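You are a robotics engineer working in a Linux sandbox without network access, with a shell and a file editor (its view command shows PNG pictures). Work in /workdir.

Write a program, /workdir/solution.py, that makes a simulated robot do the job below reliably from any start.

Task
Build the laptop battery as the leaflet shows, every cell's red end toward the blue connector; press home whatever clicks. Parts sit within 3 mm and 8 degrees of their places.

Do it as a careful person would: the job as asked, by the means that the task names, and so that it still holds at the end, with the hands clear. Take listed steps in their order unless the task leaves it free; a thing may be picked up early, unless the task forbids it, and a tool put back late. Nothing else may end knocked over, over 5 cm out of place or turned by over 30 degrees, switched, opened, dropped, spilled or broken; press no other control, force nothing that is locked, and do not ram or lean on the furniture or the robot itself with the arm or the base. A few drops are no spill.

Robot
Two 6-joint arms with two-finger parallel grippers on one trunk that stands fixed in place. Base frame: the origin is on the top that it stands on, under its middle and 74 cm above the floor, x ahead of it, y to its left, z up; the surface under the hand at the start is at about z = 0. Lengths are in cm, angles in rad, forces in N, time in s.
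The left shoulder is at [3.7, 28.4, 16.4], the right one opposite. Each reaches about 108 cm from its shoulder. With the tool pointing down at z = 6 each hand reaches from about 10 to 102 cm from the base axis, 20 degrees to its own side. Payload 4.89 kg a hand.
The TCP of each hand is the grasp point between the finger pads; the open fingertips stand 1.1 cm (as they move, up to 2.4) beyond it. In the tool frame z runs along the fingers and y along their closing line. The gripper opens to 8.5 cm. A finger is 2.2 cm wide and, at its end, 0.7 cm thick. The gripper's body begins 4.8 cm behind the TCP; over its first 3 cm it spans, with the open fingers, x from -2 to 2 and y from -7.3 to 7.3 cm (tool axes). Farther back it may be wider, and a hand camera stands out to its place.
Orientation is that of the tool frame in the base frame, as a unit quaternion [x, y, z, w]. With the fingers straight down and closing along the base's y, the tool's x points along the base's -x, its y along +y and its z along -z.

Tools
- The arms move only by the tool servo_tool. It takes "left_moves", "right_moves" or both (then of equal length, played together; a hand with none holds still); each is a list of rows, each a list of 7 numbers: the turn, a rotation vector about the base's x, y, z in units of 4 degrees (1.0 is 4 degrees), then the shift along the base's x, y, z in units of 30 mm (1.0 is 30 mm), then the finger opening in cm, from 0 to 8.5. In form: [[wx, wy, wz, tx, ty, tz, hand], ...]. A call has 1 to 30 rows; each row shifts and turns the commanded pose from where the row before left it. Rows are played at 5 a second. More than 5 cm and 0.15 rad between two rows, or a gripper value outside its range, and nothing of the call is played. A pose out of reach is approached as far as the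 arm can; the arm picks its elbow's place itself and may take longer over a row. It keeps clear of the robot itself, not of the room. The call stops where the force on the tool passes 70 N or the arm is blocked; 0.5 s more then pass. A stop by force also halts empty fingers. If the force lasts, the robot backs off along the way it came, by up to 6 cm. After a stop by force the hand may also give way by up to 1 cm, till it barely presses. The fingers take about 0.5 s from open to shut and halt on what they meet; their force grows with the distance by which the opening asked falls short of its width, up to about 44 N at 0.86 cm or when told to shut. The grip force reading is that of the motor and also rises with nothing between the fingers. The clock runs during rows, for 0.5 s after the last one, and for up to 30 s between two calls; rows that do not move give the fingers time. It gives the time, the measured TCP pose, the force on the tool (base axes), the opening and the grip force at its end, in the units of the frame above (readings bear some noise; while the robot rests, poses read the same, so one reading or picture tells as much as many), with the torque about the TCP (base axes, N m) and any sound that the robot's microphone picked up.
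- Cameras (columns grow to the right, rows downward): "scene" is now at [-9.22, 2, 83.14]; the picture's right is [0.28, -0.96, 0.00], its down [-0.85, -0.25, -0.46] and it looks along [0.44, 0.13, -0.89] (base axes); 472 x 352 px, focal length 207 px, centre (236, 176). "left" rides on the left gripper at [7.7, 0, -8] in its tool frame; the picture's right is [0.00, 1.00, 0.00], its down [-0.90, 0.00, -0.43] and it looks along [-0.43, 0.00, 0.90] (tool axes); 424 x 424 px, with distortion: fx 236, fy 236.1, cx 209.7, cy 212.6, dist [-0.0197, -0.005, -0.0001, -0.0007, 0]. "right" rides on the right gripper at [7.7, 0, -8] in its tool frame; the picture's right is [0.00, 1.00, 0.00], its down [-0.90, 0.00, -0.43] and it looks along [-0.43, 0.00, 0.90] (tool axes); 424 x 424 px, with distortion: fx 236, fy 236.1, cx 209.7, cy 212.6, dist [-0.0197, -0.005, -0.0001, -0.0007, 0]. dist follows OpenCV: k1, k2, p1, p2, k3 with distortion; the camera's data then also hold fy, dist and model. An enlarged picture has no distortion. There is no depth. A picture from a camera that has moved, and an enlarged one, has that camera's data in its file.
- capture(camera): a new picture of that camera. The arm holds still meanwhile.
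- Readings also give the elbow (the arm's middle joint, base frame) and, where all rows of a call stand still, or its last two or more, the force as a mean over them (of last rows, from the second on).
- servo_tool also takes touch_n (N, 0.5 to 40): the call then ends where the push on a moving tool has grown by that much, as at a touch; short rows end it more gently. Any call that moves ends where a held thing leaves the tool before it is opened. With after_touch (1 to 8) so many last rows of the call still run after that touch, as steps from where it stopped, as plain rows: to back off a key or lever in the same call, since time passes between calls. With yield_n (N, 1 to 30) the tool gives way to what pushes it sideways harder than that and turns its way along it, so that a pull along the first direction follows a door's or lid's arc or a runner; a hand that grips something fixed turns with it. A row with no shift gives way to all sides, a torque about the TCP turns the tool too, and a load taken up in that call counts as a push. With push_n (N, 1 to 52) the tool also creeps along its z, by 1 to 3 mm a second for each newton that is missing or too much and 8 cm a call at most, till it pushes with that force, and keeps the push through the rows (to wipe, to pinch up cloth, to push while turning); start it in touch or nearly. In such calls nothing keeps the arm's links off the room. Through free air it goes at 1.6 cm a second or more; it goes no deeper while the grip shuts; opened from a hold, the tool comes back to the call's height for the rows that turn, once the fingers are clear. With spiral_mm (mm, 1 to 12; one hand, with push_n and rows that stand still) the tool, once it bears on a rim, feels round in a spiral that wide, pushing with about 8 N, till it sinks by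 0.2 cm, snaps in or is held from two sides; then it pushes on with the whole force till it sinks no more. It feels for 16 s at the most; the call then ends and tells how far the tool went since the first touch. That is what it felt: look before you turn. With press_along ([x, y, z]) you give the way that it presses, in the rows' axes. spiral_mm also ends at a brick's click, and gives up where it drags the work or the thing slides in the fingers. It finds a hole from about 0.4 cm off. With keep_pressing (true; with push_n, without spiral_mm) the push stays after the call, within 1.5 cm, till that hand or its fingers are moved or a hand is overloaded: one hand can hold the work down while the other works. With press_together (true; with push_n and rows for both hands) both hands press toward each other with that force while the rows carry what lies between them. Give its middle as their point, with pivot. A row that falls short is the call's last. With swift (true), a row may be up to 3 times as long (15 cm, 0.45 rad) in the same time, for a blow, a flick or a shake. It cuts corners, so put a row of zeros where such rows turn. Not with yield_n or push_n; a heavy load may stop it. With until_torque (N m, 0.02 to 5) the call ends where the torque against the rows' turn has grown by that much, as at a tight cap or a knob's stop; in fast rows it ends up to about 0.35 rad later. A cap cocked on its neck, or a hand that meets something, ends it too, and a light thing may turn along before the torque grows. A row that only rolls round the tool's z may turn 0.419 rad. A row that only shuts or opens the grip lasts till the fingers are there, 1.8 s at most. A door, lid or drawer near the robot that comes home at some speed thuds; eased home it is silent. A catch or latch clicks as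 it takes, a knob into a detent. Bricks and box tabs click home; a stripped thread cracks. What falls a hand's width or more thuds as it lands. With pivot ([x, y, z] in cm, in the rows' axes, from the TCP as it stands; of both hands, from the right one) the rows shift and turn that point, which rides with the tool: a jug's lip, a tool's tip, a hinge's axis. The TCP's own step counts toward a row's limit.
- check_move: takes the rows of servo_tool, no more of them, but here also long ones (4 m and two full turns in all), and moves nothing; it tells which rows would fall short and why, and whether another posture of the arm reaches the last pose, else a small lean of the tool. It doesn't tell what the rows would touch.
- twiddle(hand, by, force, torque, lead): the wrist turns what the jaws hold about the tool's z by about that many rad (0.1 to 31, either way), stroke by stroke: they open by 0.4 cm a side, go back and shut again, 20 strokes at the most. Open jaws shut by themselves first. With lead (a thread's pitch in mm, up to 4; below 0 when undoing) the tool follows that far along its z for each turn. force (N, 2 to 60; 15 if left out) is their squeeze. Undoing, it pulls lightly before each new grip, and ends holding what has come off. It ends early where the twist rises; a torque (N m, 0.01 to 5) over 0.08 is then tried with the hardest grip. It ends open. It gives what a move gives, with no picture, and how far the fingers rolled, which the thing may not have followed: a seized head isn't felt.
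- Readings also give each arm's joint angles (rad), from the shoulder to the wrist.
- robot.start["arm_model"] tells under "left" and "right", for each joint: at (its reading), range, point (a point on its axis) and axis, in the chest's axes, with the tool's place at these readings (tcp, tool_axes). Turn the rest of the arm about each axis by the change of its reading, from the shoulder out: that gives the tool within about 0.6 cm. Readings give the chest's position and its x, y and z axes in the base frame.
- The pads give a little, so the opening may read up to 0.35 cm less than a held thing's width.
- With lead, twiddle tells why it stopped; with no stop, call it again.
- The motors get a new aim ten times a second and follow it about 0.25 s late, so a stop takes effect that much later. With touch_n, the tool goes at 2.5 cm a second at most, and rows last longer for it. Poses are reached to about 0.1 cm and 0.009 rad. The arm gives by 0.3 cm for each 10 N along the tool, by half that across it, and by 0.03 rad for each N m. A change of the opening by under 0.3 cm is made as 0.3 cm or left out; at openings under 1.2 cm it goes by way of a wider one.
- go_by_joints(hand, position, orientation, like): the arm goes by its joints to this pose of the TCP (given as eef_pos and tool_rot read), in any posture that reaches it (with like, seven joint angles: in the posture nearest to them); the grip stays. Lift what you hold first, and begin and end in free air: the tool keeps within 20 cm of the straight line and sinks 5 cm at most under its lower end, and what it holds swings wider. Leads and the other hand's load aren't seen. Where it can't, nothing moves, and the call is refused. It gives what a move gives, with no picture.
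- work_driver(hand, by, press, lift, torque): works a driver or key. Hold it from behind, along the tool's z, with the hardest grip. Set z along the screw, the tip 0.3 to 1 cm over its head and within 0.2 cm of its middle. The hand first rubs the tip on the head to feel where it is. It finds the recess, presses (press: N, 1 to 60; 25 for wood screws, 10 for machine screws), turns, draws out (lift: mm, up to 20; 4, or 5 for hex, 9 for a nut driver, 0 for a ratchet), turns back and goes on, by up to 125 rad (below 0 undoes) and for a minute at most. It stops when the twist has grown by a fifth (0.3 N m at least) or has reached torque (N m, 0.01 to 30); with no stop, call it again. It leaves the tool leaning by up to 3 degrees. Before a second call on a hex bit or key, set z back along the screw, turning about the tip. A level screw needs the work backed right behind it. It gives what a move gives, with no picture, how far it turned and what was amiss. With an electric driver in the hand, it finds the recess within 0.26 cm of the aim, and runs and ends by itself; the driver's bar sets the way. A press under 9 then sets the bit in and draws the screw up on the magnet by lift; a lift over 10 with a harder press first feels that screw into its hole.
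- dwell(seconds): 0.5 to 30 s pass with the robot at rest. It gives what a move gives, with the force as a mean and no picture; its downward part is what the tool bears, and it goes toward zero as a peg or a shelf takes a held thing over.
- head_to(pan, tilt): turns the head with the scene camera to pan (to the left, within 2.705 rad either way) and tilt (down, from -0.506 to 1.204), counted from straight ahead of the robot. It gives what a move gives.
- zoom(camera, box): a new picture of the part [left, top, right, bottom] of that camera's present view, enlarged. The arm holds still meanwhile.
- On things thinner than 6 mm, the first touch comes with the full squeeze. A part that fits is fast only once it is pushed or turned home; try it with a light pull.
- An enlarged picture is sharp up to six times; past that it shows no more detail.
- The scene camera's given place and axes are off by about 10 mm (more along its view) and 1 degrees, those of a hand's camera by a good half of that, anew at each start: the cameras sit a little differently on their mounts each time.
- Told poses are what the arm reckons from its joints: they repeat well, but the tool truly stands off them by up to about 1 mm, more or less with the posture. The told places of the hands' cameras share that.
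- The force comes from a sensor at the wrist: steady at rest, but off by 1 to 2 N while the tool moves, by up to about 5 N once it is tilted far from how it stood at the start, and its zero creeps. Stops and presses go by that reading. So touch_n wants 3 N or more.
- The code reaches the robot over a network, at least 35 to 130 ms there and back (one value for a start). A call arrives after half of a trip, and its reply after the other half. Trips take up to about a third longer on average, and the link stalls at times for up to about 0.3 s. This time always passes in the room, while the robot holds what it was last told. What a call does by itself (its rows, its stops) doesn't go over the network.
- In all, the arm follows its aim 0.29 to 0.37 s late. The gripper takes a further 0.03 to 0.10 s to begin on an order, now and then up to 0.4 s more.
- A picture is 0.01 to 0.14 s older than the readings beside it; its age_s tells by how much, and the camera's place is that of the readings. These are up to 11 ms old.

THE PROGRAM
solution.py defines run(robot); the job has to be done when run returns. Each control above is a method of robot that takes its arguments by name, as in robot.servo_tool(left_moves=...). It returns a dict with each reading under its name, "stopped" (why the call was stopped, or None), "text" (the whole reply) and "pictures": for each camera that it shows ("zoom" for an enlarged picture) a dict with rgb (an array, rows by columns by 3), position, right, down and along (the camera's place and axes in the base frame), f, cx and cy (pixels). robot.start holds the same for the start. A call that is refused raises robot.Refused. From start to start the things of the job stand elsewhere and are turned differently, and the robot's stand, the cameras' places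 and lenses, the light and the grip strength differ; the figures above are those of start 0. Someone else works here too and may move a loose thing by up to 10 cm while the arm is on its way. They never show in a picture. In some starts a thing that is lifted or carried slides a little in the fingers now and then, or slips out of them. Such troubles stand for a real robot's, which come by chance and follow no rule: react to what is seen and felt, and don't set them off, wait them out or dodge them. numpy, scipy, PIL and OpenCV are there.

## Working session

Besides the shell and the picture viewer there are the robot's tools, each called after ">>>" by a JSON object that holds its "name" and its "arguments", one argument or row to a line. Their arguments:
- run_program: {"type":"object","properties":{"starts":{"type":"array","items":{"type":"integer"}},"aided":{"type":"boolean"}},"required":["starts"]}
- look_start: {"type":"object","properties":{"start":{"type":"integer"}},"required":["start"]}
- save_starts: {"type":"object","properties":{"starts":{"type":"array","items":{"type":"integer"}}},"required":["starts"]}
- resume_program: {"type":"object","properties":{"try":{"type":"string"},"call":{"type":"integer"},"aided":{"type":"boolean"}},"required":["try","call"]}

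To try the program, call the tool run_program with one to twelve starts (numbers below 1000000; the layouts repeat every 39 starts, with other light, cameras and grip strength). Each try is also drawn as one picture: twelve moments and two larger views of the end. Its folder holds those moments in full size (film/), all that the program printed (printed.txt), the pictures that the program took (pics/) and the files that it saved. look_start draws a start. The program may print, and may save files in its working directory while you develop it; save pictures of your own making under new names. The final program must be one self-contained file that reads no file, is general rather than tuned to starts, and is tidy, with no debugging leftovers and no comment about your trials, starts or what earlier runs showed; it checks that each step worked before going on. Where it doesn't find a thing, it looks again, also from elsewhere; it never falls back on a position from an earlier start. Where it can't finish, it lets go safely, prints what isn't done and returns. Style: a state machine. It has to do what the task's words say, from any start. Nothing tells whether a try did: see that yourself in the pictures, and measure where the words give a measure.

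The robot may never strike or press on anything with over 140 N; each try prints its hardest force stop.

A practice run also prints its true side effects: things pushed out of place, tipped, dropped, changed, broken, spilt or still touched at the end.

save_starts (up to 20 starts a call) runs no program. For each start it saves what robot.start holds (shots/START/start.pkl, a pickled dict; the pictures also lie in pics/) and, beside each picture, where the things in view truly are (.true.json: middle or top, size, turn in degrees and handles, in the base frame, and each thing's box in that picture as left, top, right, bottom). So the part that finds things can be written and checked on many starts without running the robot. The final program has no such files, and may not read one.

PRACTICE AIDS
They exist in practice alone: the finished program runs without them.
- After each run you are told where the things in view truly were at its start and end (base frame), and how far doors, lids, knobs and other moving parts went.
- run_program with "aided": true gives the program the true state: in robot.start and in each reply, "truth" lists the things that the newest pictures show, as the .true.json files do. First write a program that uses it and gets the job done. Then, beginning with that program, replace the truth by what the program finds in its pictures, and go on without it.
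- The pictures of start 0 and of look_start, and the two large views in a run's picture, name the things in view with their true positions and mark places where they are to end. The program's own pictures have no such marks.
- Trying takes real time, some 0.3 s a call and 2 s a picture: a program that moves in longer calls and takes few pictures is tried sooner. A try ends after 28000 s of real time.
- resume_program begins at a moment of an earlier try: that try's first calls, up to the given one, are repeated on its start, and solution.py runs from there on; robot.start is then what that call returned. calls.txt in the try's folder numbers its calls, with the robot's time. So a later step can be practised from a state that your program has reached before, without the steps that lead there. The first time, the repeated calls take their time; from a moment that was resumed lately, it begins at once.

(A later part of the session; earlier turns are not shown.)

```bash
cd /workdir && cat src/e_parts.py | sed -n 330,642p; cat src/f_bench.py
```

```text
                pose, support = max(fits, key=lambda result: result[1], default=(None, 0.0))
                if support > 0.35:
                    yield pose

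    def fitting_grips(self, pose, place):
        for roll in self.ROLLS:
            yield from self.holds(pose @ spin(X, roll), "fit", abs(roll) / 12, Y, -UP, self.depth - 0.9, self.leans, self.shifts)

    def moving_grips(self, pose):
        for roll in self.ROLLS:
            yield from self.holds(pose @ spin(X, roll), "move", 10 + abs(roll) / 12, Y, -UP, 0.45,
                                  (0, 20, -20, 32, -32, 42, -42), (0, 1.4, -1.4))
        yield from self.holds(pose, "move", 16, X, -UP, 0.4, (0, 20, -20, 36, -36))
        for grip in self.holds(pose, "move", 17, X, -UP, 0.72, (41, -41), (0.5, -0.5)):
            grip.sidelong = True
            yield grip
        yield from self.holds(pose, "move", 18, Y, -UP, 0.08, (0,), (0, 1.4, -1.4))
        for roll in self.ROLLS:
            yield from self.holds(pose @ spin(X, roll), "move", 20 + abs(roll) / 12, X, -UP, -0.2 - abs(roll) / 100)


class Box(Kind):
    """A part that is a plain box of one colour, and may lie on any of its faces."""

    free = vec(0.5, 0.5, 0.6, 15, 15, 15)
    FACES = (np.eye(3), turn(X, 90), turn(Y, 90))
    TIPS = [np.eye(3)] + [turn(axis, degrees) for axis in (X, Y) for degrees in (22, -22, 45, -45)]
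    ROLL = 78

    def patches(self, view, z):
        """The patches of a close picture that may be this part, as View.blobs gives them."""
        least = 0.4 * np.prod(np.sort(self.size)[:2])
        return [blob for blob in view.blobs(view.mask(self.tint, 0.5, cv2.MORPH_CLOSE, 9), z) if blob[1] > least]

    def candidates(self, pose, views, bench):
        yield self.measure(pose, views, 0.6)
        patches = [min(self.patches(view, pose.p[2]), key=lambda patch: np.linalg.norm(patch[0] - pose.p), default=None) for view in views]
        if None in patches:
            return
        shapes = [view.project(patch[2]).astype(np.float32) for view, patch in zip(views, patches)]
        middles = [vec(m["m10"], m["m01"])[None] / max(m["m00"], 1e-6) for m in map(cv2.moments, shapes)]
        middle = np.mean([triangulate(views[i - 1], middles[i - 1], views[i], middles[i])[0][0] for i in range(len(views))], axis=0)
        if not np.linalg.norm(middle - pose.p) < 4:
            return
        heading, body = rectangle(patches[0][2])[3], bevelled(self.size, 0.06)

        def overlap(guess):
            total = 0
            for view, shape in zip(views, shapes):
                hull = cv2.convexHull(view.project(guess(body)).astype(np.float32))
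                both = cv2.intersectConvexConvex(hull, shape)[0]
                total += both / (cv2.contourArea(hull) + cv2.contourArea(shape) - both)
            return total

        guesses = [max((Pose(middle, turn(UP, heading + yaw) @ tip @ face) for yaw in range(0, 360, 10)), key=overlap)
                   for tip in self.TIPS for face in self.FACES]
        for guess in guesses[:3] + sorted(guesses[3:], key=overlap)[-3:]:
            yield self.measure(guess, views, 0.25 + 0.05 * max(self.size))

    def named(self, pose, views):
        return top_up(pose)

    def righting_grips(self, pose):
        down = lowest_axis(pose)
        side = np.eye(3)[np.argmin(self.size[:2])]
        for aim in (side, -side) if down[2] > 0.5 else () if down[2] < -0.5 else (-UP,):
            closing = np.cross(down, aim)
            landing = turn(closing, self.ROLL) @ down
            for rank, lean in enumerate((35, 43, 28)):
                approach = turn(closing, lean) @ down
                pad = np.cross(approach, closing) * PAD_HALF
                lowest = (self.extent(down) - 0.12 - abs(pad @ down), self.extent(landing) - abs(pad @ landing), 0)
                pad_end = np.linalg.solve(np.array([down, landing, closing]), lowest)
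                for sign in (1, -1):
                    yield Grip(self, pose, "roll", 3 + rank, pad_end, approach, sign * closing, landing)


class Block(Box):
    """A small box that goes in with its marked face up."""

    field, skews, slacks, gentle, snaps = 6.0, (0, 20, -20, 40, -40), (0.9, 0.5), 10, True

    def outlines(self, view, pose):
        return [(bevelled(self.size, 0.06), self.tint, 1)]

    def spot(self, view, bench):
        small, middling, large = np.sort(self.size)
        for middle, area, outline in view.blobs(view.mask(self.tint, 0.4), bench.top + small / 2):
            _, length, width, heading = rectangle(outline)
            if 0.2 < area / (middling * large) < 2.6 and width > 0.75 * small and length < 1.7 * np.linalg.norm(self.size):
                yield flat_pose(bench.settle(view, middle, small / 2), heading)

    def sides(self, pose):
        return 140, 220

    def marked(self, view, pixels):
        """Which of the pixels have the colour of its mark."""
        raise NotImplementedError

    def plainness(self, view, pose, marked):
        """How plainly its top face shows the mark, given which points of that face have the mark's colour."""
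        return marked.mean()

    def marking(self, view, pose):
        """How plainly its top face shows the mark; None if that face is not in plain view."""
        face = pose([(x, y, self.size[2] / 2) for x in np.linspace(-0.42, 0.42, 15) * self.size[0]
                     for y in np.linspace(-0.42, 0.42, 25) * self.size[1]])
        pixels = view.project(face)
        if unit(view.camera.p - pose.p) @ pose.R[:, 2] < 0.25 or not view.inside(pixels).all():
            return None
        own = view.sample(view.tint(self.tint), pixels) > 0.5
        marked = self.marked(view, pixels) & ~own
        return self.plainness(view, pose, marked) if own.mean() > 0.3 and (own | marked).mean() > 0.7 else None

    def orient(self, pose, views):
        """The pose with its z out of the marked face; None if neither end face shows."""
        ends = (pose, pose @ spin(X, 180))
        shares = [max((s for s in (self.marking(view, end) for view in views) if s is not None), default=None) for end in ends]
        if shares[0] is None and shares[1] is None:
            return None
        return ends[int(np.argmax([0.1 if share is None else share for share in shares]))]

    def named(self, pose, views):
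        return self.orient(pose, views) or pose


class Fuse(Block):
    name, size, tint = "thermal fuse", vec(1.2, 0.7, 1.4), "gold"
    depth, shifts, entry = 0.5, (0, 0.3, -0.3), 0.9

    def marked(self, view, pixels):
        return view.sample(view.saturation, pixels) < 0.4

    def plainness(self, view, pose, marked):
        """By how much both pads are paler than the strip between them."""
        patch = np.array([(x, y, self.size[2] / 2) for x, y in product((-0.06, 0, 0.06), repeat=2)])
        spots = np.array([[patch + (x + pad, y, 0) for pad in (0, -0.32, 0.32)] for x, y in product((-0.09, 0, 0.09), repeat=2)])
        between, *pads = view.sample(view.saturation, view.project(pose(spots))).mean(axis=2).T
        return np.max(between - np.maximum(*pads))


class Connector(Block):
    name, size, tint = "connector", vec(1.2, 2.4, 2.2), "blue"
    depth, shifts, entry = 0.6, (0, 0.3, -0.3), 1.1

    def marked(self, view, pixels):
        return view.sample(view.rgb[..., 0] - 0.9 * view.rgb[..., 2], pixels) > 0


class Circuit(Slab, Box):
    name, size, tint = "protection board", vec(12.0, 0.3, 1.9), "circuit"
    depth, slacks, release, entry, caught, press_points, field, leeway = 0.45, (1.0, 0.6), 0.36, 1.2, 0.55, (-4, 4), 15.0, 60
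    steps, play, passing_shifts = vec(0.12, 0.09, 0.7), (0.24, 0.4), (3.2, -3.2, 4.2, -4.2, 5, -5)
    free = vec(0.8, 0.8, 0.4, 10, 10, 6)

    def outlines(self, view, pose):
        points = np.vstack([corners(self.size - self.TAPER * UP, self.TAPER * UP / 2), corners(self.size - 2 * self.TAPER * (1, 1, 0))])
        facing = unit(pose.local(view.camera.p))
        if abs(facing[1]) < 0.2:
            points[points[:, 2] * facing[2] < 0, 0] *= 0.85
        return [(points, self.tint, 1)]

    def patches(self, view, z):
        for level in (0.25, 0.55, 0.75, 0.9):
            for blob in view.blobs(view.mask(self.tint, level, pixels=2), z):
                _, length, width, _ = rectangle(blob[2])
                if 10.5 < length < 14.5 and width < 2.9:
                    yield blob

    def spot(self, view, bench):
        for _, _, outline in self.patches(view, bench.top + 0.95):
            middle, _, _, heading = rectangle(outline)
            yield flat_pose(bench.settle(view, middle, 0.95), heading)

    def sides(self, pose):
        return (toward_robot(np.cross(pose.R[:, 0], UP)),)

    def overhang(self, view, seat):
        """How far across from its seat its top edge, the lightest green there, shows in a view from above."""
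        across = np.arange(-55, 56) / 100
        pixels = view.project(seat([[(x, y, self.size[2] / 2) for x in np.linspace(-5.5, 5.5, 45)] for y in across]))
        lightness = view.sample(view.tint("green") * view.value, pixels).mean(axis=1)
        return across[15:-15][np.argmax(np.convolve(lightness, np.ones(31), "valid"))]

    def moving_grips(self, pose):
        yield from super().moving_grips(pose)
        down = square_to(-pose.R[2], X)
        yield from self.holds(pose, "move", 12, np.cross(X, down), down, self.extent(down) - 0.12, (0,), (0, 2, -2, 4, -4))


class Clamp(Box):
    name, size, tint = "cell clamp", vec(1.6, 3.4, 0.4), "bright"
    closing, depth, release, entry, gentle, snaps, field = X, 0.45, 0.6, 0.7, 8, True, 6.0

    def outlines(self, view, pose):
        facing = unit(pose.local(view.camera.p))[2]
        hole = [(ring((0, 0, 0.2 * np.sign(facing)), 0.16, X, Y, 12), "bright", -1)] if abs(facing) > 0.4 else []
        return [(corners(self.size), "bright", 1)] + hole

    def measure(self, pose, views, reach=0.6):
        pose, support = super().measure(pose, views, reach)
        inside = pose(skin(np.outer(self.size, (-0.35, 0.35)), 0.3))
        return pose, support * np.mean([view.sample(view.saturation, view.project(inside)) < 0.25 for view in views])

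    def patches(self, view, z):
        for level in (1.22, 1.6, 2.2):
            for blob in view.blobs(view.mask("pale", level, pixels=max(2, int(0.22 * view.scale(view.at_height(vec(212, 212), z))))), z):
                _, length, width, _ = rectangle(blob[2])
                if 1.3 < length < 4.6 and 0.3 < width < 2.4 and blob[1] > 0.72 * length * width:
                    yield blob

    def spot(self, view, bench):
        for _, _, outline in self.patches(view, bench.top + 1.1):
            middle, length, width, heading = rectangle(outline)
            if 2.9 < length < 4.2 and 1.2 < width < 2.2:
                yield flat_pose(bench.settle(view, middle, 1.1) - 0.1 * UP, wrap(heading, 180) - 90)

    def righting_grips(self, pose):
        """If it is upside down: grips by its ends with a corner of the pads, to tip it past its edge so that it falls over."""
        if pose.R[2, 2] > -0.7:
            yield from super().righting_grips(pose)
            return
        for closing, lean in product((Y, -Y), (46, 48)):
            approach = turn(closing, lean) @ UP
            pad_end = 0.1 * UP - 0.3 * np.cross(closing, UP) - PAD_HALF * np.cross(approach, closing)
            yield Grip(self, pose, "roll", 3, pad_end, approach, -closing, turn(closing, 110) @ UP)


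class LevelClamp(Clamp):
    """A clamp as it shows on the board, from which its sides can't be told: by its uppermost face."""

    def outlines(self, view, pose):
        down = lowest_axis(pose)
        return [(corners(self.size * (1 - np.abs(down)), -down * self.size / 2), "bright", 1)] + super().outlines(view, pose)[1:]


class Cover(Kind):
    name, size, tint = "upper shell", vec(24.18, 5.6, 1.7), "dark"
    depth, slacks, release, twins, entry, caught, field, leeway = 1.1, (1.4, 0.8), 1.0, (0,), 1.9, 0.32, 29.0, 60
    gentle, snaps, press_points = 8, True, (0, -8, 8)
    steps = vec(0.12, 0.08, 0.35)
    free = vec(0.8, 0.8, 0.6, 6, 6, 5)
    LABEL_SIZE, LABEL_MIDDLE = vec(14.5, 4.03, 0), vec(-1.8, 0, 0.85)

    def outlines(self, view, pose):
        return [(corners(self.size), "dark", 1), (corners(self.LABEL_SIZE, self.LABEL_MIDDLE), "dark", -1)]

    def measure(self, pose, views, reach=0.6):
        """Starts from that of the two poses with the label in the same place whose long end lies on dark."""
        long_end = [(x, y, 0.85) for x in np.linspace(9.5, 11.7, 6) for y in (-2.2, -1.2, 0, 1.2, 2.2)]
        poses = (pose, pose.turned(turn(pose.R[:, 2], 180), pose(self.LABEL_MIDDLE)))
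        shades = [sum(view.sample(view.value, view.project(pose(long_end))).mean() for view in views) for pose in poses]
        return super().measure(poses[int(shades[1] < 0.9 * shades[0])], views, reach)

    def spot(self, view, bench):
        light = (view.value > 0.38 * np.percentile(view.value, 85)) & (view.saturation < 0.35)
        light = cv2.morphologyEx(light.astype(np.uint8), cv2.MORPH_OPEN, np.ones((2, 2))) > 0
        for _, area, outline in view.blobs(light, bench.top + 1.7):
            middle, length, width, heading = rectangle(outline)
            if abs(length - self.LABEL_SIZE[0]) < 1.8 and abs(width - self.LABEL_SIZE[1]) < 0.8 and area > 0.6 * length * width:
                pose, support = self.measure(flat_pose(bench.settle(view, middle, 1.7), heading) @ Pose(-self.LABEL_MIDDLE), [view], 0.9)
                if support > 0.35:
                    yield pose

    def sides(self, pose):
        return (toward_robot(pose.R[:, 1]),)

    def moving_grips(self, pose):
        for reach in (0.25, -0.2):
            yield from self.holds(pose, "move", 10 - 4 * reach, Y, -UP, reach, (0, 15, -15), (0, 3, -3))


PLATE, CELL, FUSE, CONNECTOR, CIRCUIT, CLAMP, COVER = LOOSE_KINDS = (
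    Plate(), Cell(), Fuse(), Connector(), Circuit(), Clamp(), Cover())
STANDING_PLATE, LEVEL_CLAMP = StandingPlate(), LevelClamp()


class Place:
    """One place in the shell that a part is to take."""

    def __init__(self, kind, middle, depth=None, upright=()):
        self.kind, self.seat = kind, Pose(middle)
        self.depth = depth              # of the grip, where the shell leaves less room than usual
        self.upright = list(upright)    # the places of the plates that are to be seen upright before this one is filled
        self.filled, self.tries, self.corrections = False, 0, 0
        self.searched = False           # whether all the bench has been searched for its part
        self.snaps_before = 0           # how many snaps had been heard when it was begun

    def __str__(self):
        return "%s at (%.1f, %.1f) cm from the shell's middle" % (self.kind.name, *self.seat.p[:2])


def leaflet_steps():
    """The places in the leaflet's order."""
    plates = [Place(PLATE, (slot, MIDDLE_RIB, 1.1), depth=0.38 if slot == SLOTS[0] else None) for slot in SLOTS]
    cells = [Place(CELL, (bay, row, 1.1), upright=plates if (bay, row) == (BAYS[0], ROWS[0]) else ()) for row in ROWS for bay in BAYS]
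    return [*plates, *cells,
            Place(FUSE, (10.88, -1.595, 1.4), upright=plates[3:]), Place(CONNECTOR, (10.88, 0.635, 1.5)),
            Place(CIRCUIT, (BAYS[1], 2.365, 1.15), upright=plates[1:3]),
            *(Place(CLAMP, (peg, MIDDLE_RIB, 2.23)) for peg in PEGS),
            Place(COVER, (0, 0, 1.85), upright=plates[::3])]


class Part:
    """A loose part that has been seen."""

    def __init__(self, kind, pose):
        self.kind, self.pose = kind, pose
        self.failures = 0
        self.proven = False     # whether it has been recognised from close by
        self.doubted = None     # its pose when it last seemed to have moved
        self.pressed = False    # whether it has been pressed where it lies now
        self.inverted = False   # whether it is upside down, though it doesn't look it


# ---------------------------------------------------------------- what is known of the bench

class Bench:
    """The job board with all that stands on it and round it."""

    # The holders that stand on the job board, as (middle, size) in the shell's frame.
    HOLDERS = ([((u, -6.5, 0.4), (1.5, 1.0, 0.8)) for u in (17.5, 21.3, 25.1, 28.9)]
               + [((u, -8.0, 0.4), (0.9, 1.7, 0.8)) for u in (-4, 4)]
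               + [((u, 1.7, 0.4), (1.2, 2.5, 0.8)) for u in (18.0, 23.2, 28.4)])
    # Flat stretches of the board where a part can be put down, in the same frame.
    CLEARINGS = ([(u, v) for u in (21, 25, 17.5, 29) for v in (8, 10.5)] + [(u, v) for u in (-19, -24, -29) for v in (9, 11)]
                 + [(u, -10) for u in (11, -11, 0, 20)] + [(u, 9.5) for u in (0, 7, -7)])

    def __init__(self, shell, bases):
        self.board = self.shell = shell
        self.bases = bases      # of the arms, as wide as their feet
        self.sighted = False    # whether the shell has been measured since it was last touched
        self.places = leaflet_steps()
        self.parts, self.clutter, self.rejected = [], [], []
        self.misses = 0         # how often a part was not where it was expected
        self.leaflet = leaflet_pose(shell((2, 15.5, -1)), bearing(shell.R[:, 0]))
        self.leaflet_width = 64

    # where things are

    @property
    def top(self):
        return self.board.p[2]

    def over_board(self, p):
        return np.all(np.abs(self.board.local(p) - BOARD_MIDDLE)[:2] < BOARD_SIZE[:2] / 2)

    def over_shell(self, p, margin=0.0):
        return np.all(np.abs(self.shell.local(p))[:2] < SHELL_SIZE[:2] / 2 + margin)

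    def ground(self, p):
        return self.top - (0 if self.over_board(p) else BOARD_SIZE[2])

    def settle(self, view, point, height):
        """The spot along the line of sight to point that lies height over the shell, the board or the table."""
        on_shell, on_board, on_table = (view.at_height(view.project(point), self.top + rise + height) for rise in (1, 0, -BOARD_SIZE[2]))
        return on_shell if self.over_shell(on_shell) else on_board if self.over_board(on_board) else on_table

    def lay(self, kind, views, pose, support):
        """The pose made to rest flat on the board, the table or a holder, if the views bear that out as well."""
        flat = laid_flat(pose)
        if flat.degrees_from(pose) < (22 if kind is CLAMP else 13) and not self.over_shell(pose.p):
            for ground in (self.top, self.top - BOARD_SIZE[2], self.top + 0.8)[:3 if kind is CLAMP else 2]:
                rise = ground + kind.extent(lowest_axis(pose)) - pose.p[2]
                if abs(rise) < 0.35:
                    resting, backing = fit(LEVEL_CLAMP if kind is CLAMP else kind, flat.raised(rise), views, LEVEL, reach=0.3)
                    if backing > support - (0.25 if kind is CIRCUIT else 0.15):
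                        return resting, backing
        return pose, support

    def follow(self, board):
        """Takes all that is on the job board along with it, if a jolt has moved it."""
        if board is not None and (board.cm_from(self.board) > 0.4 or board.degrees_from(self.board) > 1):
            jolt = board @ self.board.inverse()
            for part in self.parts:
                part.pose = jolt @ part.pose if self.over_board(part.pose.p) else part.pose
            self.board = self.shell = board

    def seats(self, place):
        """The poses, alike to look at, in which a part fills the place."""
        return [self.shell @ place.seat @ spin(UP, twin) for twin in place.kind.twins]

    def place_of(self, part):
        """The open place that a part has got into, and its seat there; or (None, None)."""
        for place in self.places:
            if place.kind is part.kind and not place.filled:
                for seat in self.seats(place):
                    off = np.abs(seat.local(part.pose.p))
                    if np.all(off < (0.5, 0.35, part.kind.caught + 0.15)) and part.kind.turned_by(part.pose, seat) < 16:
                        return place, seat
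        return None, None

    # what the arms keep clear of

    def floor(self):
        return [Solid(self.board @ Pose((0, 0, -6)), (300, 300, 10)), Solid(self.board @ Pose(BOARD_MIDDLE), BOARD_SIZE)]

    def leaflet_solids(self):
        sheet = vec(self.leaflet_width, LEAFLET_SIZE[1], 3)
        stand = flat_pose(self.leaflet.p, bearing(self.leaflet.R[:, 0]))
        return [Solid(self.leaflet @ Pose((0, sheet[1] / 2, -1.5)), sheet),
                Solid(stand @ Pose((0, 10.5, 0)), (self.leaflet_width, 20, 1))]

    def fitted(self, kinds=LOOSE_KINDS, without=None):
        return [place.kind.solid(self.seats(place)[0]) for place in self.places
                if place.filled and place.kind in kinds and place is not without]

    def battery(self, without=None):
        return ([Solid(self.shell.raised(0.6), (*SHELL_SIZE[:2], 1.2))] + self.fitted(without=without)
                + [Solid(self.shell @ Pose((peg, MIDDLE_RIB, 1.2)), (0.6, 0.4, 2.5)) for peg in PEGS])

    def things(self, without=None):
        """All that stands on the floor, but for one part or one filled place."""
        brackets = [Solid(self.board @ Pose((u * 11.9, v * 2.6, 0.25)), (2.2, 2.2, 0.5)) for u, v in product((-1, 1), repeat=2)]
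        holders = [Solid(self.board @ Pose(middle), size) for middle, size in self.HOLDERS]
        loose = [part.kind.solid(part.pose) for part in self.parts if part is not without]
        return MAST + self.leaflet_solids() + self.clutter + brackets + holders + self.battery(without) + loose

    def bears(self, part, pose):
        """Whether there is something for the part to lie on at that pose."""
        body = pose(part.kind.points)
        return any(solid.distance(body).min() < 0.6 for solid in self.floor() + self.things(part))

    def hidden(self, eye, point):
        """Whether the leaflet, the mast or an arm's base stands between an eye and a point."""
        sight = np.linspace(eye, point, 60)
        return (any(solid.distance(sight).min() < 0 for solid in (self.leaflet_solids()[0], *MAST[1:]))
                or any(base.distance(sight).min() < -1.2 for base in self.bases))

    # the loose parts

    def known(self, kind):
        return [part for part in self.parts if part.kind is kind]

    def wanted(self, kind):
        """How many parts of a kind are still to be found."""
        return sum(place.kind is kind and not place.filled for place in self.places) - len(self.known(kind))

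    def neighbours(self, part):
        return [other for other in self.parts if other is not part and other.kind.solid(other.pose).distance(part.pose.p)[0] < 4]

    def accounted_for(self, kind, pose, but=None):
        """Whether something seen at pose is a thing that is known already, other than the part given."""
        lookalikes = {FUSE: (PLATE, CONNECTOR), CLAMP: (COVER,)}.get(kind, ())
        others = [part for part in self.parts if part is not but]
        known = self.fitted((kind, *lookalikes)) + [part.kind.solid(part.pose) for part in others if part.kind in lookalikes]
        near = 1.4 if but is None else min(1.4, but.pose.cm_from(pose))
        return (any(solid.distance(pose.p)[0] < 0.3 for solid in known)
                or any(solid.distance(pose.p)[0] < -0.5 for solid in self.clutter)
                or any(part.kind is kind and part.pose.cm_from(pose) < near for part in others))

    def take_in(self, view, kinds=(COVER, *LOOSE_KINDS[:-1])):
        """Adds the loose parts and the cloth that a picture shows."""
        for _, area, outline in view.blobs(view.tint("orange") > 0.5, self.top + 1):
            middle, length, width, heading = rectangle(outline)
            if area > 25 and width > 3:
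                self.clutter.append(Solid(flat_pose(middle, heading), (length + 1, width + 1, 9)))
        for kind in kinds:
            if all(place.filled for place in self.places if place.kind is kind):
                continue
            for pose in kind.spot(view, self):
                plain = view.inside(view.project(pose.p), 8) and not self.hidden(view.camera.p, pose.p)
                rejected = any(part.kind is kind and part.pose.cm_from(pose) < 1 for part in self.rejected)
                likely = self.wanted(kind) > 0 or not self.over_shell(pose.p, 1)
                if plain and likely and not rejected and not self.accounted_for(kind, pose):
                    self.parts.append(Part(kind, pose))

    def update(self, part, pose):
        """Notes where a part has been recognised, and strikes off what was only another sighting of it."""
        part.pose, part.proven = pose, True
        self.parts = [other for other in self.parts if other is part or other.kind is not part.kind or other.pose.cm_from(pose) > 1]

    def note_neighbours(self, part, views):
        """Measures what lies round a part in close views of it."""
        self.take_in(views[0], (CELL, FUSE, CONNECTOR))
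        for other in self.neighbours(part):
            if other.kind in (CELL, COVER, FUSE, CONNECTOR):
                kind = other.kind
                pose, support = kind.recognise(other, views, self) if isinstance(kind, Block) else kind.measure(other.pose, views)
                other.pose = pose if support > 0.5 else other.pose

    def strike_off(self, part):
        self.parts.remove(part)
        self.misses += 1
        if not part.proven:
            self.rejected.append(part)
```

```bash
cd /workdir && ./build.sh && wc -l solution.py && cat src/d_shell.py | head -40 && cat dev/trace.py && df -h /workdir | tail -1
```

```text
unused globals []
attrs never used []
lines 2526 longest 145
2721 solution.py


# ---------------------------------------------------------------- the lower shell
# Its frame: the origin is under its middle, on the board; x runs toward the connector, y toward the
# protection board's channel, z up.

SHELL_SIZE = vec(24.18, 5.6, 1.0)
FLOOR = WALL = 0.2
MIDDLE_RIB = -0.25
ROWS = (0.85, -1.35)
SLOTS = (-11.175, -4.315, 2.545, 9.405)
BAYS = (-7.745, -0.885, 5.975)
PEGS = (-5.775, 1.085, 7.945)
CROSSES = np.array([(bay + 2.64, row, FLOOR) for bay in BAYS for row in ROWS])
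ROUND_ENDS = np.array([(end * u, row, 0.5) for end in (-1, 1) for u in (9.5, 10.5, 11.5, 13.3, 14.1, 15) for row in ROWS])
BOARD_SIZE, BOARD_MIDDLE = vec(68, 27, 1.0), vec(0, 0.5, -0.5)


def find_crosses(view, z, guess=None):
    """The shell's rough pose from the red plus signs on its floor and its dark ends, and the pixel of each whole sign."""
    marks = np.array([middle for middle, area, _ in view.blobs(view.tint("red") > 0.3, z) if 0.06 < area < 0.7])
    lightness = np.minimum(view.value / np.percentile(view.value, 85), 1) - 0.5
    best, spots, most = None, None, 3.5
    for a, b, cross in product(marks, marks, CROSSES[:4]):
        scale = np.linalg.norm(b - a) / (BAYS[1] - BAYS[0])
        if abs(scale - 1) > 0.2:
            continue
        rotation = turn(UP, bearing(b - a))
        pattern = a + scale * (CROSSES - cross) @ rotation.T
        pose = Pose(pattern.mean(axis=0) - rotation @ CROSSES.mean(axis=0), rotation)
        hits = np.sum(np.linalg.norm(pattern[:, None] - marks, axis=2).min(axis=1) < 0.4)
        ends = view.project(a + scale * (ROUND_ENDS - cross) @ rotation.T)
        beyond = np.sign(np.abs(ROUND_ENDS[:, 0]) - SHELL_SIZE[0] / 2)
        merit = hits + np.mean(view.sample(lightness, ends) * view.inside(ends) * beyond)
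        likely = hits > 4 if guess is None else pose.cm_from(guess) < 3.3 and pose.degrees_from(guess) < 15
        if likely and merit > most:
            best, spots, most = pose, pattern, merit
    if best is None:
        return None, {}
    redness = np.maximum(view.rgb[..., 0] - view.rgb[..., 1] - 0.04, 0)
import traceback, copy, sys, os
STATES='survey calibrate take_stock sound search choose examine clear_way nudge pick hand_over set_aside insert press check prop_up inspect straighten recover leave'.split()
LIMIT=[3000]; ASM=[None]; CALLS=[0]; T0=time.time()
KEY={'cell':'green battery','upper shell':'upper battery','lower shell':'lower battery'}
def _near(kind,p):
    T=[t for t in TRUTH[0] if KEY.get(kind.name,kind.name) in t['name']]
    return min(T,key=lambda t:np.linalg.norm(np.array(t['centre'])-p)) if T else None
def _truth(kind,p):
    t=_near(kind,p)
    return 'T%s y%d t%d'%(t['centre'],t.get('yaw'),t.get('tilt')) if t else ''
FITS=[]; DEPTH=[0]
_fit=fit
def fit(kind,start,views,spread,frame=np.eye(3),reach=0.5):
    pose,s=_fit(kind,start,views,spread,frame,reach)
    FITS.append(dict(state=TAG[0],kind=kind.name,start=(start.p,start.R),views=[v.index for v in views],spread=spread,frame=frame,reach=reach,pose=(pose.p,pose.R),support=s))
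    if not DEPTH[0]:
        d=frame.T@(pose.p-start.p); w=np.degrees(frame.T@rotvec(pose.R@start.R.T))
        print('   #%d %s v%s sup %.2f %s y%.1f t%.1f d%s w%s %s'%(len(FITS)-1,kind.name[-9:],[v.index for v in views],s,pose.p,bearing(pose.R[:,0]),angle_between(pose.R[:,2],UP),d,w.round(1),_truth(kind,pose.p)))
    return pose,s
def _quiet(cls,name,show):
    f=cls.__dict__[name]
    def g(self,*a,**k):
        DEPTH[0]+=1
        try: r=f(self,*a,**k)
        finally: DEPTH[0]-=1
        if not DEPTH[0]: show(self,r,a)
        return r
    setattr(cls,name,g)
def _showfit(word):
    return lambda s,r,a:print('   %s %s v%s #%d sup %.2f %s y%.1f t%.1f R2%s %s'%(word,s.name[-9:],[v.index for v in a[1]],len(FITS)-1,r[1],r[0].p,bearing(r[0].R[:,0]),angle_between(r[0].R[:,2],UP),r[0].R[2],_truth(s,r[0].p)))
_quiet(Kind,'recognise',_showfit('recognise'))
_quiet(StandingPlate,'measure',_showfit('standing'))
_quiet(Bench,'take_in',lambda s,r,a:print('   take_in v%d'%a[0].index,{k.name[-5:]:s.wanted(k) for k in LOOSE_KINDS if s.wanted(k)}))
_feel=Arm.feel
def feel(self,goal,*a,**k):
    r=_feel(self,goal,*a,**k); asm=ASM[0]
    gap=' in shell %s'%(asm.bench.shell@asm.place.seat).local(self.part_pose.p) if TAG[0]=='insert' and self.grip else ''
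    if r or TAG[0]!='pick': print('   feel',a,'touch' if r else 'free','left',self.pose.p-goal.p,'F',self.force,'w',self.width,gap)
    return r
Arm.feel=feel
_mv=Arm.move
def mv(self,*stops,**k):
    try: return _mv(self,*stops,**k)
    except Trouble as t:
        if 'fell short' in str(t): print('   SHORT goal',stops[-1].p,stops[-1].R[:,2],'pose',self.pose.p,'deg %.1f'%self.pose.degrees_from(stops[-1]),'elbow %.1f roll %d'%(self.elbow_room(self.pose),self.roll(self.pose)),'F',self.force)
        raise
Arm.move=mv
_push=Arm.push
def push(self,*a):
    z=self.pose.p[2]; n=self.snaps; _push(self,*a); print('   push snaps',self.snaps-n,'F',self.force,'dz %.2f'%(self.pose.p[2]-z))
Arm.push=push
_read=Arm.read
def read(self,reply):
    _read(self,reply); NOW[0]=reply.get('t',0)
    for l in reply['text'].split('\n'):
        if not l.startswith(('t:','left','right','chest','head','stops so far')) and 'as much as was asked' not in l: print('   !!',l[:200],'t=%.1f'%NOW[0],self.pose.p)
Arm.read=read
_mount=solve_mount
def solve_mount(arm,sightings,shell):
    r=_mount(arm,sightings,shell); print('   mount',arm.name,[len(c) for _,c in sightings],'rms %.3f'%r[1],r[0].p,'y%.2f'%bearing(r[0].R[:,0])); return r
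_ms=measure_shell
def measure_shell(views,shell):
    r=_ms(views,shell); T=[t for t in TRUTH[0] if 'lower battery' in t['name']]
    FITS.append(dict(state=TAG[0],kind='lower shell',start=(shell.p,shell.R),views=[v.index for v in views],pose=(r.p,r.R) if r else None))
    print('   shell v%d'%views[0].index,'%s y%.2f d%s'%(r.p,bearing(r.R[:,0]),shell.local(r.p)[:2]) if r else None,T[0]['centre'] if T else ''); return r
_plan=Crew.plan_grip
def plan_grip(self,*a):
    t=time.time(); g=_plan(self,*a)
    print('   plan',self.arm.name,'%s cost %.1f open %.2f roll %d z%s%s'%(g.purpose,g.cost,g.opening,self.arm.roll(g.tool),g.tool.R[:,2],' grounded'*bool(g.grounded)) if g else None,'%.1fs'%(time.time()-t)); return g
Crew.plan_grip=plan_grip
_hold=Crew.check_hold
def check_hold(self,*a):
    arm=self.arm; before=arm.part_pose; r=_hold(self,*a); t=_near(self.part.kind,before.p)
    if t: print('   HOLD %s truth-expected (tool axes) %s tilt %d; taken %s'%(self.part.kind.name[-9:],(np.array(t['centre'])-before.p)@arm.pose.R,t['tilt'],(arm.part_pose.p-before.p)@arm.pose.R))
    return r
Crew.check_hold=check_hold
_take=Crew.take
def take(self,grip):
    try: _take(self,grip)
    finally: print('   take w %.2f (%.2f)'%(self.arm.width,grip.width),'F',self.arm.force)
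Crew.take=take
LAST={}
def verdict(asm):
    sh=[t for t in TRUTH[0] if 'lower battery' in t['name']]
    if not sh: return
    S=flat_pose(np.array(sh[0]['centre'])*(1,1,0)+(0,0,1),sh[0]['yaw'])
    for i,pl in enumerate(asm.bench.places):
        t=_near(pl.kind,S(pl.seat.p))
        if t and np.linalg.norm(S.local(t['centre'])-pl.seat.p)<1.5:
            LAST[i]=(S.local(t['centre'])-pl.seat.p,wrap(t['yaw']-sh[0]['yaw'],360 if pl.kind.twins==(0,) else 180),t['tilt'])
_snap2=Arm.snap
def snap2(self,*a,**k):
    v=_snap2(self,*a,**k)
    if ASM[0].bench: verdict(ASM[0])
    return v
Arm.snap=snap2
def _state(name):
    f=getattr(Assembly,name)
    def g(self):
        TAG[0]=name
        if time.time()-T0>LIMIT[0]: raise KeyboardInterrupt
        if name not in('choose',): print('[%s] t=%.0f call=%d %s'%(name,NOW[0],CALLS[0],('%s %s'%(self.place.kind.name,self.place.seat.p[:2])) if self.place and name in('examine','search') else ''),flush=True)
        if name=='choose': checkpoint(self)
        try: r=f(self)
        except (Trouble,self.left.robot.Refused): raise
        except Exception:
            print('EXC '+traceback.format_exc()[-900:].replace('\n','\n   ')); raise
        if name=='take_stock':
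            print('   leaflet',self.bench.leaflet.p,self.bench.leaflet_width,'clutter',[c.pose.p for c in self.bench.clutter],'offset',self.right.offset)
            print('   '+'; '.join('%s %s %d'%(p.kind.name[-5:],p.pose.p.round(1),bearing(p.pose.R[:,0])) for p in self.bench.parts))
        if name=='press': print('   heights',np.array(self.heights),'snapped',self.snapped)
        return after(self,name,r)
    setattr(Assembly,name,g)
for n in STATES: _state(n)
def checkpoint(asm): pass
def after(asm,name,r): return r
START=int(os.getcwd().split('start')[-1]) if 'start' in os.getcwd() else -1
class Counted:
    def __init__(s,r): s._r=r
    def __getattr__(s,k):
        f=getattr(s._r,k)
        if k in('start','Refused'): return f
        def g(*a,**kw): CALLS[0]+=1; return f(*a,**kw)
        return g
def run(robot):
    out=open('trace.txt','w'); real=sys.stdout
    class Tee:
        def write(s,x): out.write(x); out.flush()
        def flush(s): pass
    sys.stdout=Tee()
    try:
        asm=ASM[0]=Assembly(Counted(robot)); asm.run()
    except BaseException: print(traceback.format_exc())
    bad=[]
    for i,(d,y,t) in sorted(LAST.items()):
        k=asm.bench.places[i].kind; print('   FINAL',i,k.name,d,y,t)
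        if np.linalg.norm(d)>0.25 or abs(y)>6 or (t>6 and k is not CELL): bad.append('%d:%s%s y%d t%d'%(i,k.name[-5:],d.round(1),y,t))
    sys.stdout=real; out.close()
    save(fits=FITS)
    L=open('trace.txt').read().split('\n')
    notes=[l[:70] for l in L if l and not l.startswith(('[','   '))]
    print('real %.0f s | %d seen, off: %s | %d notes:'%(time.time()-T0,len(LAST),bad,len(notes)),' | '.join(notes[-4:]))
_upr=Slab.uprightness
def uprightness(self,end,view):
    r=_upr(self,end,view); print('   upright v%d %.1f scale %d top way'%(view.index,r,view.scale(end.p)),end.R[:,1],'end',end.p); FITS.append(dict(state='upright',kind=self.name,views=[view.index],end=(end.p,end.R),merit=r)); return r
Slab.uprightness=uprightness
_cs=Crew.clear_spots
def clear_spots(self,grip):
    r=_cs(self,grip); print('   spots',len(r),'failures',self.part.failures); return r
Crew.clear_spots=clear_spots
_lr=Crew.low_route
def low_route(self,arm,goal,*a,**k):
    r=_lr(self,arm,goal,*a,**k)
    if r is None: print('   no low route to',goal.p,'clear start %.2f goal %.2f'%tuple(arm.clearance(p,arm.grip.width,self.solids(arm),arm.load) for p in (arm.aim,goal)))
    return r
Crew.low_route=low_route
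_ti=Bench.take_in
def take_in(self,view,*a):
    n=list(self.parts); r=_ti(self,view,*a)
    if TAG[0] not in('take_stock',):
        for p in self.parts:
            if p not in n: print('   NEW v%d'%view.index,p.kind.name,p.pose.p,_truth(p.kind,p.pose.p))
    return r
Bench.take_in=take_in
_trim=Arm.trim
def trim(self,c): print('   trim',self.name,c); _trim(self,c)
Arm.trim=trim
_follow=Bench.follow
def follow(self,b):
    old=self.board; _follow(self,b)
    if b is None: print('   board not seen')
    elif self.board is not old: print('board moved',old.p,b.p,bearing(b.R[:,0]))
Bench.follow=follow
/dev/vda        252G   14G   68G  18% /
```

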